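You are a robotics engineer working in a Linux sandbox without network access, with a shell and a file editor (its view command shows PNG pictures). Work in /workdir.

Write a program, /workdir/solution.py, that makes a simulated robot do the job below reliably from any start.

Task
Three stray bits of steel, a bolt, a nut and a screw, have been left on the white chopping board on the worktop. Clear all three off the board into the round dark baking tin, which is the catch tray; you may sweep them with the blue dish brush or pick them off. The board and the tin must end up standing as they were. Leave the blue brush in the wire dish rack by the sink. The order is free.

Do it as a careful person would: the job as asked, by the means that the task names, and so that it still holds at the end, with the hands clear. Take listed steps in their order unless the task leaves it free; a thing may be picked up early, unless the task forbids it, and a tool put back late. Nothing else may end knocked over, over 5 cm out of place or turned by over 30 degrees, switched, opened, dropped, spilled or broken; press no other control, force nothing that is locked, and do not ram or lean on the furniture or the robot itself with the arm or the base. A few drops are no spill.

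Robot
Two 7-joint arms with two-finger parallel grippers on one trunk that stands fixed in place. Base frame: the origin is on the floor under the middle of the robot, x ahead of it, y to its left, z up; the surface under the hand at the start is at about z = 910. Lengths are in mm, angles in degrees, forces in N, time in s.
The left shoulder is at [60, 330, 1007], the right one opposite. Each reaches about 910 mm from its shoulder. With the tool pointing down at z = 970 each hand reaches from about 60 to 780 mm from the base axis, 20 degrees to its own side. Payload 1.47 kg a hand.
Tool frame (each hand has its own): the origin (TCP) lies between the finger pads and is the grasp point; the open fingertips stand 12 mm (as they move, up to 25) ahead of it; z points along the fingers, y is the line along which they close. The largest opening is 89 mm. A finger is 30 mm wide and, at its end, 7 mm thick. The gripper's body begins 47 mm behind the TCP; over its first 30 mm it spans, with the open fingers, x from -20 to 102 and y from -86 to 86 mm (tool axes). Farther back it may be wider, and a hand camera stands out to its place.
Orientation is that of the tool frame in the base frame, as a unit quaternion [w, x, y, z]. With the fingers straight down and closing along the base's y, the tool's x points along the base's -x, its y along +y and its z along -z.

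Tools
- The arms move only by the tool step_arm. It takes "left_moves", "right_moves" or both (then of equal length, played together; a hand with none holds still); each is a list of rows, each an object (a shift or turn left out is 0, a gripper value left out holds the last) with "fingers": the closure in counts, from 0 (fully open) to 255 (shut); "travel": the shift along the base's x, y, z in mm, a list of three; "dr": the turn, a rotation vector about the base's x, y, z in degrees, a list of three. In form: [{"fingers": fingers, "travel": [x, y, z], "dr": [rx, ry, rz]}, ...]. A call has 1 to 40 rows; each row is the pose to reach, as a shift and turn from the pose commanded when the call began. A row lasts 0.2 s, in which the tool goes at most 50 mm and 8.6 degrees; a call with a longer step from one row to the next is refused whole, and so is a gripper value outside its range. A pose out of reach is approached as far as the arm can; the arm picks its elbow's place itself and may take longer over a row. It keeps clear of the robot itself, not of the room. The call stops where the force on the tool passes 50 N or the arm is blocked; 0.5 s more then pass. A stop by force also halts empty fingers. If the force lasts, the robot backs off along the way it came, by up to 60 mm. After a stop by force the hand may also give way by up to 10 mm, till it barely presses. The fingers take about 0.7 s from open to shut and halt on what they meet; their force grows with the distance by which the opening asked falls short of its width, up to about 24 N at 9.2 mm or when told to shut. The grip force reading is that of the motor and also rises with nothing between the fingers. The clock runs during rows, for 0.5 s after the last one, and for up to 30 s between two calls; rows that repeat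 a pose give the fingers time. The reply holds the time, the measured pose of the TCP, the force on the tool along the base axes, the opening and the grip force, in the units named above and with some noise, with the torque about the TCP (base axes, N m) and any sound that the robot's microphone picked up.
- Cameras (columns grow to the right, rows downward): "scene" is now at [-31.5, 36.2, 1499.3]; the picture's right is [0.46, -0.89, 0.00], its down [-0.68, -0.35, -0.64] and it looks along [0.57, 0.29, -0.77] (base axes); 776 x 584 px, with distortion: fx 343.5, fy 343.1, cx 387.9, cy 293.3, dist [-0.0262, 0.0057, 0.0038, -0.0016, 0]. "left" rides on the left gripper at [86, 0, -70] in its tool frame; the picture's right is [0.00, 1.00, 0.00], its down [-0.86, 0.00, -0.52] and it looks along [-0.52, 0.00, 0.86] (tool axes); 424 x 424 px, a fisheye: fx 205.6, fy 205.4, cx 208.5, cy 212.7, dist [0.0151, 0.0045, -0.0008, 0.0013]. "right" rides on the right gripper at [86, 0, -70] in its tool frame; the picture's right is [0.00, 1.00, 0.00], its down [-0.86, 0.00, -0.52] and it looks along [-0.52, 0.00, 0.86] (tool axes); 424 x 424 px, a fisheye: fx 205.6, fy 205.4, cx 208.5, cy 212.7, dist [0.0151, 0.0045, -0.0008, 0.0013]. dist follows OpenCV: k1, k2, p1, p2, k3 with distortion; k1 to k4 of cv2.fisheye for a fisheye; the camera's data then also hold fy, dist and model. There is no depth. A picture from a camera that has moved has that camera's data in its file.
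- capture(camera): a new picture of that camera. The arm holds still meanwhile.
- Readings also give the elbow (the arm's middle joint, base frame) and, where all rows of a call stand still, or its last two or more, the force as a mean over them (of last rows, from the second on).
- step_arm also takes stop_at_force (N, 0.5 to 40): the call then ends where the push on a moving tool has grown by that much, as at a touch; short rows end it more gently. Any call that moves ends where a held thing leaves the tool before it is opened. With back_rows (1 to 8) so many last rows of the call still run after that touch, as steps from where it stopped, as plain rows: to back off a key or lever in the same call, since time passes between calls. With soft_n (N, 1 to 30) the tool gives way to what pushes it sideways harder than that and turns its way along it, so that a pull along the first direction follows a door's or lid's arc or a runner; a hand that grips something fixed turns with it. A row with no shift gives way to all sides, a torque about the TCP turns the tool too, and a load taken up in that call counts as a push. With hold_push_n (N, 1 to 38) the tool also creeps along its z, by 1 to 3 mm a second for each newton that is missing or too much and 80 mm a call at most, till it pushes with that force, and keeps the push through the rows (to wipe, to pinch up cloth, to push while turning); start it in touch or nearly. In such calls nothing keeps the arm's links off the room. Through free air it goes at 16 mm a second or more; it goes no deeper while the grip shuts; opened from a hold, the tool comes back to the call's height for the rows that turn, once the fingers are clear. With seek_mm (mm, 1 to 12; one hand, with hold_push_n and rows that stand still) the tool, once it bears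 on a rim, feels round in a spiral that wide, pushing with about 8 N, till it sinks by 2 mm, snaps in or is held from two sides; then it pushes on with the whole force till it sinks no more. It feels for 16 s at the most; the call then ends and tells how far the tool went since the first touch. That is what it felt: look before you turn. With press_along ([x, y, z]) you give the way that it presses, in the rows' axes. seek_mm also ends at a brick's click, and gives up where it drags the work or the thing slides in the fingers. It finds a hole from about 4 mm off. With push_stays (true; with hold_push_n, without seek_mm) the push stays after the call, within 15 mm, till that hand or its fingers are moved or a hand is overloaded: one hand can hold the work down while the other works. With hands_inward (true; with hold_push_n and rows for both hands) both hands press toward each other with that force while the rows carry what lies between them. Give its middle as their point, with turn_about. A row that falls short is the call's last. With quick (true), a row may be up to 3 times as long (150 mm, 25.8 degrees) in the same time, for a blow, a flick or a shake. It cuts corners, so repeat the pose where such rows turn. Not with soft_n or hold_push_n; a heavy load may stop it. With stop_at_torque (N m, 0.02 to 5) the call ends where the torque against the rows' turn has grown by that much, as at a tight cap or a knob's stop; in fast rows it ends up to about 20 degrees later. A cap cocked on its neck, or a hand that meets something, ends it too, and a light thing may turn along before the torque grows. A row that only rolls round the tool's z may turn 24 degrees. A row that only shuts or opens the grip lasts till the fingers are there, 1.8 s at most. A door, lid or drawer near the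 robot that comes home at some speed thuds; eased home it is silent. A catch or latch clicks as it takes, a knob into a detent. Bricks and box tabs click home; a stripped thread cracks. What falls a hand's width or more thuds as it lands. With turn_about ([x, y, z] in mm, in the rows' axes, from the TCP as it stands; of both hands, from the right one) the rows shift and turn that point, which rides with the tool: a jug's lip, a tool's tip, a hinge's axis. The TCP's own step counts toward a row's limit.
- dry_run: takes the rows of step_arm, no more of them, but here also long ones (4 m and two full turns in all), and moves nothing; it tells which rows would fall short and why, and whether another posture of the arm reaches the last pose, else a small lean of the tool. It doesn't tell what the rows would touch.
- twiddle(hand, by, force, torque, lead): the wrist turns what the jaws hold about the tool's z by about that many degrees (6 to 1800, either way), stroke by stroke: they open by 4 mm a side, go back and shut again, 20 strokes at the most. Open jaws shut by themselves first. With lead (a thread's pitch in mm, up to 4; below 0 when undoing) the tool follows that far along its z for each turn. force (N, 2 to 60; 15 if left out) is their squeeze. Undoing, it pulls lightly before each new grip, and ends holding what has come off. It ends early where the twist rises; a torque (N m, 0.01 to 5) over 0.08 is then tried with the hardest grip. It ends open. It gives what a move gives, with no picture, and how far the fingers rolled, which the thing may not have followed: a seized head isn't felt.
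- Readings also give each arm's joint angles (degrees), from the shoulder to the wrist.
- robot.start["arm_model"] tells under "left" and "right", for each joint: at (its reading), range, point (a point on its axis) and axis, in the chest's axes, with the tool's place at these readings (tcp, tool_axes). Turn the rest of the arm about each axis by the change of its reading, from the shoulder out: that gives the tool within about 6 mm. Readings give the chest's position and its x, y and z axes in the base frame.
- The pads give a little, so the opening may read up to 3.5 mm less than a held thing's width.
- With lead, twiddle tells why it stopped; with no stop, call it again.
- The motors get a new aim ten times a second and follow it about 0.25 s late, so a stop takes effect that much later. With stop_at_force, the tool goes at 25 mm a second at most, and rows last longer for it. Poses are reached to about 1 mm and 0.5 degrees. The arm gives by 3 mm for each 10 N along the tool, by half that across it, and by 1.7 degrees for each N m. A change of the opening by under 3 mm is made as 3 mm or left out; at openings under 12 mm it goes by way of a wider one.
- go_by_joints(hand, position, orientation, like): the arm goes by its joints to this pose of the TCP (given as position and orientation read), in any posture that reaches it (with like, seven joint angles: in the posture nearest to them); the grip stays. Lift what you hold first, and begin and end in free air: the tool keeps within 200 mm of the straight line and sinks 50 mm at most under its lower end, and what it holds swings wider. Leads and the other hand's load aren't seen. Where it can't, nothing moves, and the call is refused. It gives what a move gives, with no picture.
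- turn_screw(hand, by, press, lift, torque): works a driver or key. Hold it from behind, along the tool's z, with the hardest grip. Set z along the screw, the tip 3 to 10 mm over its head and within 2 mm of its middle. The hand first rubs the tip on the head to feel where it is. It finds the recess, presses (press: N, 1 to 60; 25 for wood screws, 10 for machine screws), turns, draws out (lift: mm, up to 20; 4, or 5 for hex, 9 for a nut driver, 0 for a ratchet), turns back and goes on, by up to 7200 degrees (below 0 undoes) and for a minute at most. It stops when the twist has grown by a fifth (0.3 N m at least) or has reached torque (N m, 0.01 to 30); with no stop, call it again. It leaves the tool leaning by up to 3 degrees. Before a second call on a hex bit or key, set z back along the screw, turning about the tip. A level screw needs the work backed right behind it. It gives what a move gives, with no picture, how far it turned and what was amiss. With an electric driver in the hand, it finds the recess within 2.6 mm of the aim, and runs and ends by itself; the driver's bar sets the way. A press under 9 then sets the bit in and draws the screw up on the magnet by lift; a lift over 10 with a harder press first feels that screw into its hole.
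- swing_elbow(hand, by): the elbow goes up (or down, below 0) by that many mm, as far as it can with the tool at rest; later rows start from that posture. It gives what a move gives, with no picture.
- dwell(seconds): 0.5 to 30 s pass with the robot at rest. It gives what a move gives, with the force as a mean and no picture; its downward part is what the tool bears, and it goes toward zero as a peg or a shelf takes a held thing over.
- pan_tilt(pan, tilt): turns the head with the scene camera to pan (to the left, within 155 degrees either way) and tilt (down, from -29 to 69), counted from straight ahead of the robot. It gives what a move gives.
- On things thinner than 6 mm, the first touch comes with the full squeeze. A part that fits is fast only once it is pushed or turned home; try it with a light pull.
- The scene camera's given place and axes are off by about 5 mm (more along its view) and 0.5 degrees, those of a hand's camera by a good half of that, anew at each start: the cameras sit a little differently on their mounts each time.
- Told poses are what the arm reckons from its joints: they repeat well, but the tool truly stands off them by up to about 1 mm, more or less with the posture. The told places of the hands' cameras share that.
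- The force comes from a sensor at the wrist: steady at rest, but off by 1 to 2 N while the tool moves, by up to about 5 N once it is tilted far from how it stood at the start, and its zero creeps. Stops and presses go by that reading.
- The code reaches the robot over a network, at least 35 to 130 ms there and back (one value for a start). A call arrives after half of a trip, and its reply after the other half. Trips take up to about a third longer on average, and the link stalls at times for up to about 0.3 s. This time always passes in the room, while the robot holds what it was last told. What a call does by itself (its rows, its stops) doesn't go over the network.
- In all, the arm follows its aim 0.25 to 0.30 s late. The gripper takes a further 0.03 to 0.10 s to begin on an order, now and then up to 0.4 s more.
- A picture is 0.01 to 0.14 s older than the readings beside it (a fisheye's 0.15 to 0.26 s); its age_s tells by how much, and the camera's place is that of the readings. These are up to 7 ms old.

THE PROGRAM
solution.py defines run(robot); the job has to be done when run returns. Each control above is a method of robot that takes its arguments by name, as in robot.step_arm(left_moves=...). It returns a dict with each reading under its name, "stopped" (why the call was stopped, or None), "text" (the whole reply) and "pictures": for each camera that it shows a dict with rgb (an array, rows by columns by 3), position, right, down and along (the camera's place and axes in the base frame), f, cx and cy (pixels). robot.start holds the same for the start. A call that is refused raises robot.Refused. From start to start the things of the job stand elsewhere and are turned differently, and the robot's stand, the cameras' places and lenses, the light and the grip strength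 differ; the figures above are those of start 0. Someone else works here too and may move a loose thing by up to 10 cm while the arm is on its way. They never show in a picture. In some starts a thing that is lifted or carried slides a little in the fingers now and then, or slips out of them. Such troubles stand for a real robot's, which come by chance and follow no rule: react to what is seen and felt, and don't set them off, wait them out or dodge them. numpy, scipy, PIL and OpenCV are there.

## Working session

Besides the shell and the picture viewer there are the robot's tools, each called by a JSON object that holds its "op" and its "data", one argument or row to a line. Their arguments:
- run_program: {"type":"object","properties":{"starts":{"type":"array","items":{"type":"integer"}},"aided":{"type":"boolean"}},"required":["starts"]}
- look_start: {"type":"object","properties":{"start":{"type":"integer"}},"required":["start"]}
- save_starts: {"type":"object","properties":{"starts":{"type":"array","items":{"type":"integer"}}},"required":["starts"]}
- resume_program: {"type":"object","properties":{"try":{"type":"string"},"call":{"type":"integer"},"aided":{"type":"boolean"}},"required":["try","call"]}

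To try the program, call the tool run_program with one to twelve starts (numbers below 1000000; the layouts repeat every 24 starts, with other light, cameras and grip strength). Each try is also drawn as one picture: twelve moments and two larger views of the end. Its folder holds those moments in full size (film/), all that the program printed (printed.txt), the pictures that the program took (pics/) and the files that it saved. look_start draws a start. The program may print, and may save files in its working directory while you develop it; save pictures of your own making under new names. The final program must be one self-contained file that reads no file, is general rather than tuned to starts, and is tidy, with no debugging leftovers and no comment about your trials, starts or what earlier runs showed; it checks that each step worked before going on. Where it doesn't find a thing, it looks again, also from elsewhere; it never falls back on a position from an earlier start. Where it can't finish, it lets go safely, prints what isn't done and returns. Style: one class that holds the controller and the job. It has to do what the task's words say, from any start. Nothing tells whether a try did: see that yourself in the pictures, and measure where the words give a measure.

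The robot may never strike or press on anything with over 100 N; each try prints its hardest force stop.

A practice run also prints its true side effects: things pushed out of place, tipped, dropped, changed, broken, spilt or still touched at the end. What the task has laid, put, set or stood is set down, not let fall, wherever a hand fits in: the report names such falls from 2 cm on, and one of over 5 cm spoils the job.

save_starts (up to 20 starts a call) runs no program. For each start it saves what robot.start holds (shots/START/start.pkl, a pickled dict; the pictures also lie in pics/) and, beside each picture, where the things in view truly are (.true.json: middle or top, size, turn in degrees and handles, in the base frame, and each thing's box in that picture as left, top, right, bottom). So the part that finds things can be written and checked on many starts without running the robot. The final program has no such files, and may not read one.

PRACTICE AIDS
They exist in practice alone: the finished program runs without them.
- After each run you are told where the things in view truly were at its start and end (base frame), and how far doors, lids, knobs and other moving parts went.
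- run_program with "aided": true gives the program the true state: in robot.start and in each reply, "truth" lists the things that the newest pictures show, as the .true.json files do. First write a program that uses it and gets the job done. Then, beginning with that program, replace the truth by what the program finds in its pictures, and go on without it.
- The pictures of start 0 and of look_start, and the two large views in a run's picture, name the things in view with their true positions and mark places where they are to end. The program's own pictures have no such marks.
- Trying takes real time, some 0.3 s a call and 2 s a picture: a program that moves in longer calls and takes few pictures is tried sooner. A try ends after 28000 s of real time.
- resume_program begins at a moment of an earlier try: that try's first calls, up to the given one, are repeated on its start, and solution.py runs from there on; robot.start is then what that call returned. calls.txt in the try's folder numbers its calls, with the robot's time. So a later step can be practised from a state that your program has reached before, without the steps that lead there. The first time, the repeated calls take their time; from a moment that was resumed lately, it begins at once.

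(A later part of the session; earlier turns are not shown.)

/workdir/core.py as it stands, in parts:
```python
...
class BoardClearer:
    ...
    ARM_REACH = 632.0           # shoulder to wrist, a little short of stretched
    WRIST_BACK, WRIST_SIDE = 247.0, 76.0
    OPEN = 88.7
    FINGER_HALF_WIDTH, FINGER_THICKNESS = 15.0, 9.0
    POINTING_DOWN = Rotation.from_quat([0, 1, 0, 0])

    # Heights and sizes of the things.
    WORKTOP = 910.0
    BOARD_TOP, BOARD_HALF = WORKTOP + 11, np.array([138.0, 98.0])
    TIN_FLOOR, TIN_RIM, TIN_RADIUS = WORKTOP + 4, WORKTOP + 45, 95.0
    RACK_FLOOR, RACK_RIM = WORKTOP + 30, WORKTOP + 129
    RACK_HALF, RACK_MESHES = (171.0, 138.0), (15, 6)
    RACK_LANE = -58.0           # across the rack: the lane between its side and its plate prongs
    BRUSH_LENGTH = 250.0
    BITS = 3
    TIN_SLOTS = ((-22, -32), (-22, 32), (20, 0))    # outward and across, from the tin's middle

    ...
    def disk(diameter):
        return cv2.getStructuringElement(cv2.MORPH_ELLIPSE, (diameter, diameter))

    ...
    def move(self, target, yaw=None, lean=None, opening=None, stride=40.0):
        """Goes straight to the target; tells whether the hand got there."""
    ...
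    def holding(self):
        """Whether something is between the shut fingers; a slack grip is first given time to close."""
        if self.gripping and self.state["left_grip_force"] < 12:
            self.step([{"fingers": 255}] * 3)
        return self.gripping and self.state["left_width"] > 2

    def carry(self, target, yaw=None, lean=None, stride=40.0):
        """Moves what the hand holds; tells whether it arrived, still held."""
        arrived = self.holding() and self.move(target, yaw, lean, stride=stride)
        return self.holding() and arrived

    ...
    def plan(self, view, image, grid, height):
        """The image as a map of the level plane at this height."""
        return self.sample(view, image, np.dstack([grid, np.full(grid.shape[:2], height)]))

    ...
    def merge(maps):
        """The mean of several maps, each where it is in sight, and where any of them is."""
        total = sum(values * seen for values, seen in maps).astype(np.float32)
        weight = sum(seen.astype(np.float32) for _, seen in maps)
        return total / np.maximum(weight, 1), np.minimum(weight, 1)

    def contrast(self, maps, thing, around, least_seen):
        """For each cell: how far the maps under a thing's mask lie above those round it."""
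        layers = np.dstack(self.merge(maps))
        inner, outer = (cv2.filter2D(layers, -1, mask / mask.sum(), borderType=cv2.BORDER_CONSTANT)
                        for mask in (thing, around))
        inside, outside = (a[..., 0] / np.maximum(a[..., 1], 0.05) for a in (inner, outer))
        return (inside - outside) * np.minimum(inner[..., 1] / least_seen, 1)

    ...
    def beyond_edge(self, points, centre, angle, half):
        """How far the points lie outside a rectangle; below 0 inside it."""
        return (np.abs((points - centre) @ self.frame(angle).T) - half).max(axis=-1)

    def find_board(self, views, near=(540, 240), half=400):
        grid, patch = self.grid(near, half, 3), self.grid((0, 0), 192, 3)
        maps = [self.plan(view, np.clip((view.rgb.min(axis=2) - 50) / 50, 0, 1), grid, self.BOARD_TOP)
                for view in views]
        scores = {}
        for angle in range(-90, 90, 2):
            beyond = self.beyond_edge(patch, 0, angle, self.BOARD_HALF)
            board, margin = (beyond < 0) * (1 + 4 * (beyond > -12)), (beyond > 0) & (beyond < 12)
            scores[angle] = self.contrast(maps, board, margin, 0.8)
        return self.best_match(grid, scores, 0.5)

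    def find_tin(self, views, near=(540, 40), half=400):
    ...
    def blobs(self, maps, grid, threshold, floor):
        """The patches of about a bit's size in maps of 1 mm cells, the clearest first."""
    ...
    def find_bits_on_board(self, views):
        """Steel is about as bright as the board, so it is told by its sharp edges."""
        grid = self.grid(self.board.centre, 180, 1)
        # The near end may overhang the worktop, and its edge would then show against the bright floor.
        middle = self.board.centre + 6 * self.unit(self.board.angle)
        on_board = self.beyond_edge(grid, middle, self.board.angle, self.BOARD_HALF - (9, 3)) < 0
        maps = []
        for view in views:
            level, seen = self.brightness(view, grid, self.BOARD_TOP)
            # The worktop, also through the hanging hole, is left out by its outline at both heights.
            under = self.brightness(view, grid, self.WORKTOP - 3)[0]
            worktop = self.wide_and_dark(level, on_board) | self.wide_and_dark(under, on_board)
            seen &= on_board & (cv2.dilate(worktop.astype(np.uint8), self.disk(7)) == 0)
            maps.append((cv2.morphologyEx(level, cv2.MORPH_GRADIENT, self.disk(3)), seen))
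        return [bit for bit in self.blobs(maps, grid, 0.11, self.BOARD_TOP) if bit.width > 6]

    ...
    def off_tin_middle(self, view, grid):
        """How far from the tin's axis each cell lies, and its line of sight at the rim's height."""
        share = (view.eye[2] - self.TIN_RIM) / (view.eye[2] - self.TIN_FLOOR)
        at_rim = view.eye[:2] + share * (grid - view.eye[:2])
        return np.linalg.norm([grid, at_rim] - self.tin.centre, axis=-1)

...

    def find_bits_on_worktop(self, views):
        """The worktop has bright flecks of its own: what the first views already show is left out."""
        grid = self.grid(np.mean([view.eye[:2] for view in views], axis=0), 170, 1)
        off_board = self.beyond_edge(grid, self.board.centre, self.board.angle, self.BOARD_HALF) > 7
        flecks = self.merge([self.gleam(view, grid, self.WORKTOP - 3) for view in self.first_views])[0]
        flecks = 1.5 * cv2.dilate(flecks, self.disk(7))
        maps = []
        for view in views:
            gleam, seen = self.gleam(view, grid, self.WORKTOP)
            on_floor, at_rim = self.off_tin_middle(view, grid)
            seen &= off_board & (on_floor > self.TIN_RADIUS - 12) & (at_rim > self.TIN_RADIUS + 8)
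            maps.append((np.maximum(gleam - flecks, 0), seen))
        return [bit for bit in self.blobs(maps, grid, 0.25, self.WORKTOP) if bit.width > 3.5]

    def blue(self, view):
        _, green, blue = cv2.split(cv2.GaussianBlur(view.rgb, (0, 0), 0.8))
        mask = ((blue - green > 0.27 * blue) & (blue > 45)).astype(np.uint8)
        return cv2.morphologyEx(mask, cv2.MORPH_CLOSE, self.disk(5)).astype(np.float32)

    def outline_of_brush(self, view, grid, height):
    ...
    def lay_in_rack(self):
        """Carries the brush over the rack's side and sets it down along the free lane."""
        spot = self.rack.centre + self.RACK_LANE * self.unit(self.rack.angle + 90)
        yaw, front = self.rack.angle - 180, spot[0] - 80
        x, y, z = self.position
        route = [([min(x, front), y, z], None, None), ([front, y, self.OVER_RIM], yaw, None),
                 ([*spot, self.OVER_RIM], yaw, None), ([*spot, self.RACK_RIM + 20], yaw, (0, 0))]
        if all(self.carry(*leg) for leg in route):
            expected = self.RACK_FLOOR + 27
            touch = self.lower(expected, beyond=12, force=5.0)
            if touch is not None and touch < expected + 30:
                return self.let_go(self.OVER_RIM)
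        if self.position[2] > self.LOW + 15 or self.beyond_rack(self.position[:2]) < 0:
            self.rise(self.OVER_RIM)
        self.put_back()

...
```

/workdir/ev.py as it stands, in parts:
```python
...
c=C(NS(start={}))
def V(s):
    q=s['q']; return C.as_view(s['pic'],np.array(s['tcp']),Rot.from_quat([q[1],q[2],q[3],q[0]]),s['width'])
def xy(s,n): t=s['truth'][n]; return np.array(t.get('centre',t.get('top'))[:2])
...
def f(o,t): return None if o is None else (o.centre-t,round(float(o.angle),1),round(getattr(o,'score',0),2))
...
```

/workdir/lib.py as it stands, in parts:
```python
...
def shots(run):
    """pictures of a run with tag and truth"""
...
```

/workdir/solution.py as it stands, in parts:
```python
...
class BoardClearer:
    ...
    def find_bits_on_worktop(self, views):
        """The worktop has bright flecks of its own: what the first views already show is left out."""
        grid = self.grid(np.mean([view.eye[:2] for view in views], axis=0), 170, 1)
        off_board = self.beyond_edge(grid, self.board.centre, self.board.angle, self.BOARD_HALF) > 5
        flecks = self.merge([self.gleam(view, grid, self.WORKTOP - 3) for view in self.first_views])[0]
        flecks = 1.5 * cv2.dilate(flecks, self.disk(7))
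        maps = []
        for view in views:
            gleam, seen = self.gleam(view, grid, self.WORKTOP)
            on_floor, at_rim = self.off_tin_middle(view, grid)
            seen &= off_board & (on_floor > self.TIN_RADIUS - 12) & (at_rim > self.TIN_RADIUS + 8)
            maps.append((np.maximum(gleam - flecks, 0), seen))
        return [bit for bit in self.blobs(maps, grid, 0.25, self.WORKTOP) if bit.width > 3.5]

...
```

View /workdir/viz/d1.png

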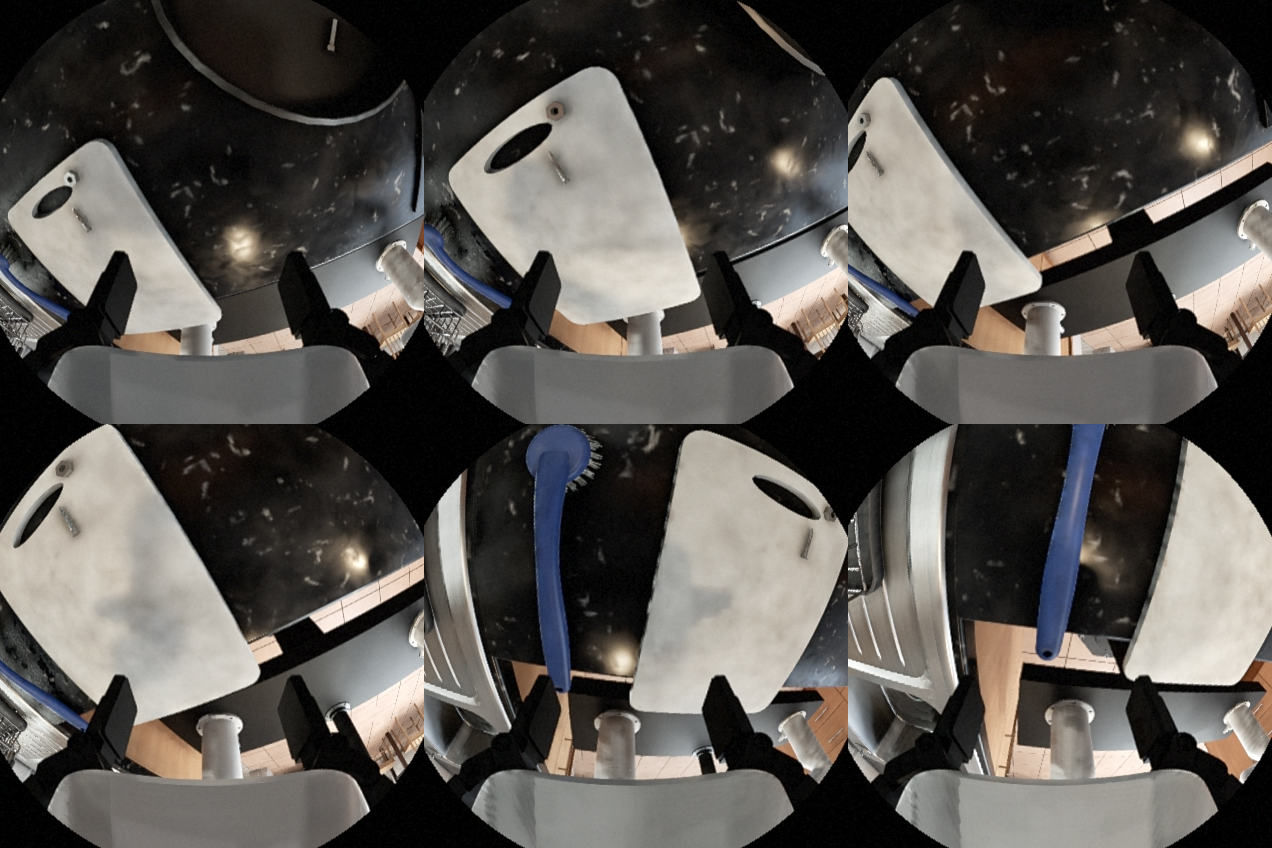

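```bash
cd /workdir && ls shots; python3 - <<'EOF'
from lib import *
for s in sorted(map(int,os.listdir('shots'))):
    try:
        th={}
        for cc in ['left','right','scene']:
            for t in json.load(open(f'shots/{s}/pics/000_{cc}.true.json'))['things']:
                if t['name']=='dish rack' and 'top' not in t: continue
                th[t['name']]=t
        g=lambda n:(np.round(th[n].get('centre',th[n].get('top'))[:2]).astype(int).tolist(),th[n].get('yaw')) if n in th else None
        print(s,'rack',g('dish rack'),'board',g('chopping board'),'tin',g('sandwich tin'),'brush',g('dish brush'),[g(n) for n in ('bolt','steel nut','steel screw')])
    except Exception as e: print(s,e)
EOF
```

```text
0
1
10
11
12
13
2
3
4
5
6
7
8
9
0 rack ([490, 730], 0.0) board ([460, 209], 0.0) tin ([440, -21], -90.0) brush ([375, 447], 32.0) [([500, 239], -90.0), ([420, 239], -90.0), ([460, 169], -90.0)]
1 rack ([590, 730], 0.0) board ([560, 224], 0.0) tin ([475, -7], 6.0) brush ([545, 424], -151.0) [([600, 254], -90.0), ([520, 254], -90.0), ([560, 184], -90.0)]
2 rack ([590, 680], 0.0) board ([487, 240], 0.0) tin ([666, -39], 168.0) brush ([487, 420], 0.0) [([527, 270], -90.0), ([447, 270], -90.0), ([487, 200], -90.0)]
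3 rack ([590, 680], 0.0) board ([617, 240], 0.0) tin ([534, -29], 156.0) brush ([656, 442], 0.0) [([657, 270], -90.0), ([577, 270], -90.0), None]
4 rack ([540, 680], 0.0) board ([445, 240], 0.0) tin ([546, -39], 65.0) brush ([474, 446], 161.0) [([485, 270], -90.0), ([405, 270], -90.0), ([445, 200], -90.0)]
5 rack ([540, 680], 0.0) board ([438, 240], 0.0) tin ([518, -1], -170.0) brush ([438, 420], 0.0) [([478, 270], -90.0), ([398, 270], -90.0), ([438, 200], -90.0)]
6 rack ([540, 680], 0.0) board ([453, 240], 0.0) tin ([596, 3], -13.0) brush ([430, 450], -157.0) [([493, 270], -90.0), ([413, 270], -90.0), ([453, 200], -90.0)]
7 rack ([590, 730], 0.0) board ([560, 230], 0.0) tin ([514, 0], -178.0) brush ([497, 463], 53.0) [([600, 260], -90.0), ([520, 260], -90.0), ([560, 190], -90.0)]
8 rack ([490, 730], 0.0) board ([405, 290], 0.0) tin ([420, 41], -166.0) brush ([431, 478], -23.0) [([445, 320], -90.0), ([365, 320], -90.0), ([405, 250], -90.0)]
9 rack ([540, 730], 0.0) board ([558, 290], 0.0) tin ([497, -20], -177.0) brush ([469, 499], -17.0) [([598, 320], -90.0), ([518, 320], -90.0), ([558, 250], -90.0)]
10 rack ([540, 680], 0.0) board ([467, 240], 0.0) tin ([470, -10], 43.0) brush ([497, 441], -27.0) [([507, 270], -90.0), ([427, 270], -90.0), ([467, 200], -90.0)]
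11 rack ([590, 730], 0.0) board ([517, 290], 0.0) tin ([545, 49], 97.0) brush ([545, 435], 2.0) [([557, 320], -90.0), ([477, 320], -90.0), None]
12 rack None board ([510, 194], 0.0) tin ([617, -48], -168.0) brush ([543, 394], -148.0) [([550, 224], -90.0), ([470, 224], -90.0), None]
13 rack ([490, 680], 0.0) board ([460, 193], 0.0) tin ([538, -43], -104.0) brush ([401, 452], 7.0) [([500, 223], -90.0), ([420, 223], -90.0), ([460, 153], -90.0)]
```

```bash
cd /workdir && python3 - <<'EOF'
s=open('core.py').read()
old=s[s.index("    def find_bits_on_worktop"):s.index("    def blue(self")]
new='''    def find_bits_on_worktop(self, views):
        """The worktop has bright flecks of its own: what the first views already show is left out."""
        grid = self.grid(np.mean([view.eye[:2] for view in views], axis=0), 170, 1)
        bare = self.beyond_edge(grid, self.board.centre, self.board.angle, self.BOARD_HALF) > 7
        bare &= grid[..., 0] > min(self.board.centre[0], self.tin.centre[0]) - 80
        flecks = self.merge([self.gleam(view, grid, self.WORKTOP - 3) for view in self.first_views])[0]
        flecks = 1.5 * cv2.dilate(flecks, self.disk(7))
        maps = []
        for view in views:
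            gleam, seen = self.gleam(view, grid, self.WORKTOP)
            on_floor, at_rim = self.off_tin_middle(view, grid)
            seen &= bare & (on_floor > self.TIN_RADIUS - 12) & (at_rim > self.TIN_RADIUS + 8)
            brush = self.plan(view, self.blue(view), grid, self.WORKTOP)[0]
            brush = cv2.morphologyEx(brush, cv2.MORPH_OPEN, self.disk(13))
            seen &= cv2.dilate(brush, self.disk(51)) < 0.5
            maps.append((np.maximum(gleam - flecks, 0), seen))
        return [bit for bit in self.blobs(maps, grid, 0.25, self.WORKTOP) if bit.width > 3.5]

'''
s=s.replace(old,new)
old=s[s.index("        route = [([min(x, front), y, z], None, None)"):s.index("            expected = self.RACK_FLOOR + 27")]
new='''        route = [([min(x, front), y, z], None), ([front, y, self.OVER_RIM], yaw),
                 ([*spot, self.OVER_RIM], yaw), ([*spot, self.RACK_RIM + 20], yaw)]
        if all(self.carry(*leg) for leg in route):
'''
s=s.replace(old,new)
s=s.replace('''    def carry(self, target, yaw=None, lean=None, stride=40.0):''','''    def carry(self, target, yaw=None, stride=40.0):''').replace("self.holding() and self.move(target, yaw, lean, stride=stride)","self.holding() and self.move(target, yaw, stride=stride)")
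open('core.py','w').write(s)
EOF
cat > dbg2.py <<'EOF'
from ev import *
sh=shots('runs/008_start2'); c.first_views=[V(s) for s in sh[:3]]
c.board=c.find_board(c.first_views); c.tin=c.find_tin(c.first_views)
idx=[i for i,s in enumerate(sh) if 'bits_on_worktop' in s['tag']][:10]
for i in idx[::2]:
    t=time.time(); b=c.find_bits_on_worktop([V(sh[i]),V(sh[i+1])]); print(i,[(k.centre,round(k.length),round(k.width),round(k.score)) for k in b],round(time.time()-t,2))
EOF
python3 dbg2.py; cat ev2.py; python3 ev2.py
```

```text
17 [(array([550.9,  77.5]), 14, 4, 20)] 0.19
19 [] 0.19
21 [] 0.18
23 [(array([708.1, 106. ]), 10, 6, 26), (array([711.2,  64.1]), 21, 7, 18), (array([661.2, 107.1]), 9, 5, 16)] 0.19
25 [(array([528.7, 113.5]), 13, 4, 19), (array([ 752.1, -146.8]), 12, 4, 18)] 0.19
from ev import *
for r in (25,29,32,35):
  sh=shots(f'runs/007_start{r}'); vs=[V(s) for s in sh]
  c.first_views=vs[:3]; c.board=c.find_board(vs[3:5],xy(sh[5],'chopping board'),300); c.tin=c.find_tin(vs[:3])
  for k in range(3):
    for views in (vs[-9+3*k:][:2],[vs[-7+3*k]]):
      out=[]
      for b in c.find_bits_on_worktop(views)[:7]:
        n=min(BITS,key=lambda n:np.linalg.norm(xy(sh[-1],n)-b.centre)); d=np.linalg.norm(xy(sh[-1],n)-b.centre)
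        out.append(f"{n[-4:].upper()+'(%.0f)'%d if d<14 else '-'} {b.length:.0f}x{b.width:.0f} s{b.score:.0f} o{getattr(b,'old',0):.0f}")
      print(r,len(views),' | '.join(out))
25 2 BOLT(3) 32x21 s241 o0 |  NUT(2) 16x15 s197 o0 | CREW(2) 32x6 s160 o0 | - 13x6 s34 o0 | - 19x6 s27 o0 | - 9x6 s26 o0 | - 14x4 s23 o0
25 1 BOLT(6) 33x21 s215 o0 |  NUT(5) 16x15 s137 o0 | - 22x8 s43 o0 | - 19x7 s37 o0 | - 11x5 s27 o0 | - 10x5 s22 o0 | - 12x8 s22 o0
25 2 BOLT(2) 32x19 s245 o0 |  NUT(3) 15x15 s193 o0 | CREW(2) 31x5 s131 o0 | - 20x7 s33 o0 | - 10x5 s21 o0 | - 8x6 s20 o0 | - 8x6 s20 o0
25 1 BOLT(1) 32x10 s243 o0 |  NUT(3) 16x15 s202 o0 | CREW(2) 31x5 s133 o0 | - 20x7 s32 o0 | - 9x6 s26 o0 | - 10x5 s21 o0 | - 10x5 s20 o0
25 2 BOLT(4) 33x17 s206 o0 | CREW(2) 32x6 s140 o0 |  NUT(2) 15x12 s113 o0 | - 33x6 s49 o0 | - 14x6 s41 o0 | - 14x5 s28 o0 | - 18x4 s24 o0
25 1 BOLT(5) 33x16 s161 o0 | CREW(3) 32x6 s155 o0 | - 34x6 s57 o0 | - 30x6 s38 o0 | - 14x5 s32 o0 | - 12x4 s32 o0 | - 10x8 s27 o0
29 2 CREW(5) 32x8 s191 o0 | - 24x7 s73 o0 | BOLT(7) 24x7 s34 o0 | - 21x9 s31 o0 | - 11x7 s15 o0
29 1 CREW(6) 33x7 s140 o0 | - 21x6 s48 o0 | BOLT(6) 12x6 s37 o0 | - 11x6 s26 o0 | - 8x5 s21 o0 | - 12x6 s16 o0
29 2  NUT(3) 17x16 s200 o0 | - 43x4 s48 o0
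29 1 - 67x8 s297 o0 |  NUT(6) 16x15 s207 o0 | - 36x5 s55 o0 | CREW(6) 12x5 s41 o0 | - 22x4 s36 o0 | - 18x8 s27 o0
29 2 CREW(2) 32x7 s214 o0 | BOLT(5) 34x11 s213 o0 | - 21x9 s31 o0 | - 9x5 s17 o0
29 1 BOLT(6) 33x9 s187 o0 | CREW(3) 33x5 s126 o0 | - 14x6 s25 o0 | - 21x6 s25 o0 | - 9x4 s18 o0 | - 12x8 s14 o0Traceback (most recent call last):
  File "/workdir/ev2.py", line 8, in <module>
    for b in c.find_bits_on_worktop(views)[:7]:
             ~~~~~~~~~~~~~~~~~~~~~~^^^^^^^
  File "/workdir/core.py", line 431, in find_bits_on_worktop
    bare = self.beyond_edge(grid, self.board.centre, self.board.angle, self.BOARD_HALF) > 7
                                  ^^^^^^^^^^^^^^^^^
AttributeError: 'NoneType' object has no attribute 'centre'
```

```bash
cd /workdir && cat > dbg2.py <<'EOF'
from ev import *
C.best_match=staticmethod(lambda g,s,l,f=C.best_match: f(g,s,0))
runs=sorted(glob.glob('runs/00[678]_*'))
for r in runs:
    sh=shots(r); i=3
    t=xy(sh[i],'chopping board'); out=[]
    for vs in ([V(sh[i]),V(sh[i+1])],[V(s) for s in sh[:3]]):
      for half in ((140,100),(138,98)):
        c.BOARD_HALF=half; b=c.find_board(vs,t+[0.5,0.5],240); out.append(f"{b.centre-t} {b.angle} {b.score:.2f}")
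    print(r[5:],*out,sep=' | ')
EOF
python3 dbg2.py
```

```text
006_start24 | [3.5 3.5] 0 0.82 | [0.5 0.5] 0 0.91 | [-2.5  0.5] 0 0.87 | [-2.5  0.5] 0 0.87
006_start26 | [-5.5  0.5] -2 0.71 | [-5.5  0.5] 0 0.81 | [-2.5 -2.5] 0 0.75 | [-2.5 -5.5] 0 0.77
007_start25 | [0.5 3.5] 0 0.89 | [0.5 3.5] 0 0.79 | [-2.5  6.5] 0 0.87 | [-2.5  6.5] 0 0.80
007_start29 | [-2.5  0.5] 0 0.83 | [-2.5  3.5] 0 0.70 | [ 0.5 -2.5] 0 0.75 | [ 3.5 -2.5] 0 0.63
007_start32 | [3.5 3.5] 0 0.63 | [6.5 6.5] 0 0.48 | [0.5 0.5] 0 0.80 | [0.5 0.5] 0 0.65
007_start35 | [3.5 0.5] 0 0.74 | [3.5 3.5] 0 0.61 | [3.5 0.5] 0 0.72 | [6.5 3.5] 0 0.60
008_start2 | [-2.5  0.5] 0 0.77 | [-2.5  3.5] 0 0.73 | [-2.5 -2.5] 0 0.80 | [-2.5 -2.5] 0 0.70
008_start27 | [0.5 3.5] 0 0.92 | [0.5 3.5] 0 0.83 | [-2.5  0.5] 0 0.91 | [-2.5  0.5] 0 0.84
008_start28 | [-2.5 -2.5] 0 0.78 | [0.5 0.5] 0 0.89 | [0.5 0.5] 0 0.76 | [0.5 0.5] 0 0.73
008_start30 | [6.5 0.5] 0 0.75 | [6.5 3.5] 0 0.61 | [3.5 0.5] 0 0.75 | [3.5 3.5] 0 0.61
008_start31 | [-2.5  0.5] 0 0.86 | [-2.5  0.5] 0 0.88 | [ 0.5 -2.5] 0 0.88 | [ 0.5 -2.5] 0 0.83
008_start33 | [3.5 0.5] 0 0.66 | [3.5 0.5] -2 0.51 | [0.5 6.5] 0 0.82 | [0.5 6.5] 2 0.66
008_start34 | [ 0.5 -2.5] 0 0.83 | [3.5 0.5] 0 0.71 | [3.5 0.5] 0 0.79 | [3.5 0.5] 0 0.67
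008_start36 | [ 0.5 -2.5] 0 0.81 | [ 0.5 -2.5] 0 0.89 | [3.5 0.5] 0 0.89 | [3.5 0.5] 0 0.81
```

```bash
cd /workdir && python3 - <<'EOF'
s=open('core.py').read()
s=s.replace("np.array([138.0, 98.0])","np.array([140.0, 100.0])").replace("self.BOARD_HALF - (9, 3)","self.BOARD_HALF - (11, 5)").replace("self.BOARD_HALF) > 7","self.BOARD_HALF) > 5")
s=s.replace("""            board, margin = (beyond < 0) * (1 + 4 * (beyond > -12)), (beyond > 0) & (beyond < 12)
            scores[angle] = self.contrast(maps, board, margin, 0.8)
""","""            board = np.interp(beyond, [-18, -8, 0], [1, 7, 0])
            scores[angle] = self.contrast(maps, board, np.interp(beyond, [0, 8, 18], [0, 1, 0]), 0.8)
""")
open('core.py','w').write(s)
EOF
sed -i 's/for half in ((140,100),(138,98))/for half in (np.array([140,100]),)/' dbg2.py; python3 dbg2.py; python3 ev3.py;  python3 ev2.py | tail -12
```

```text
006_start24 | [3.5 0.5] 0 0.88 | [-2.5  0.5] 0 0.94
006_start26 | [-5.5  0.5] 0 0.80 | [-2.5 -2.5] 0 0.83
007_start25 | [0.5 3.5] 0 0.90 | [-2.5  6.5] 0 0.94
007_start29 | [-2.5  0.5] 0 0.89 | [ 0.5 -2.5] 0 0.82
007_start32 | [0.5 0.5] 0 0.80 | [0.5 0.5] 0 0.91
007_start35 | [0.5 0.5] 0 0.80 | [3.5 0.5] 0 0.82
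008_start2 | [-5.5  3.5] 0 0.83 | [-2.5 -2.5] 0 0.85
008_start27 | [0.5 3.5] 0 0.94 | [-2.5  0.5] 0 0.97
008_start28 | [-2.5  0.5] 0 0.86 | [0.5 0.5] 0 0.82
008_start30 | [3.5 0.5] 0 0.85 | [3.5 0.5] 0 0.83
008_start31 | [-2.5  0.5] 0 0.90 | [ 0.5 -2.5] 0 0.94
008_start33 | [6.5 0.5] 0 0.82 | [0.5 6.5] 0 0.94
008_start34 | [ 0.5 -2.5] 0 0.87 | [3.5 0.5] 0 0.86
008_start36 | [ 3.5 -2.5] 0 0.87 | [3.5 0.5] 0 0.96
runs/008_start2 8 over ['FP[ 53.3 -32.5] 29x12 s65'] ['steel screw']
runs/008_start31 5 hover ['FP[17.5  2. ] 39x15 s116'] ['steel screw', 'bolt']
steel screw 53 [42.3 56.5 71.7] [3.4 5.4 5.8]
steel nut 56 [48.7 55.6 81.7] [3.4 6.2 7.6]
bolt 25 [109.  110.4 126.6] [2.7 5.1 6.1]
32 2 BOLT(3) 37x17 s214 o0 | CREW(8) 11x7 s65 o0 | CREW(10) 14x7 s29 o0
32 1 BOLT(3) 39x16 s202 o0 | - 28x5 s68 o0 | CREW(12) 10x7 s35 o0 | - 13x5 s19 o0
32 2 CREW(4) 34x10 s230 o0 |  NUT(2) 21x16 s228 o0 | BOLT(6) 27x10 s146 o0
32 1 BOLT(4) 36x14 s205 o0 | CREW(2) 32x6 s144 o0 |  NUT(6) 16x15 s142 o0
32 2  NUT(4) 19x16 s199 o0 | CREW(5) 33x6 s168 o0
32 1  NUT(3) 16x16 s242 o0 | CREW(1) 34x7 s208 o0 | BOLT(5) 29x9 s187 o0
35 2 BOLT(0) 31x8 s134 o0 | - 20x9 s52 o0 | - 22x7 s45 o0 | - 19x7 s38 o0 | - 12x5 s27 o0 | - 18x5 s25 o0 | - 14x5 s25 o0
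35 1 BOLT(2) 33x9 s152 o0 | - 21x7 s46 o0 | CREW(9) 14x6 s34 o0 | - 19x6 s32 o0 | - 14x5 s29 o0 | - 12x6 s27 o0 | - 19x4 s27 o0
35 2  NUT(4) 17x9 s141 o0
35 1  NUT(3) 13x6 s77 o0
35 2 BOLT(6) 33x11 s282 o0 | CREW(2) 32x8 s200 o0 | - 11x5 s30 o0 | - 11x4 s16 o0
35 1 CREW(1) 32x5 s53 o0 | - 11x5 s33 o0 | - 12x6 s28 o0 | - 11x5 s23 o0 | - 12x5 s16 o0 | - 11x4 s15 o0 | - 12x4 s15 o0
```

```bash
cd /workdir && cat core.py devtail.py > solution.py && python3 -c "import solution"
```

```text
(no output)
```

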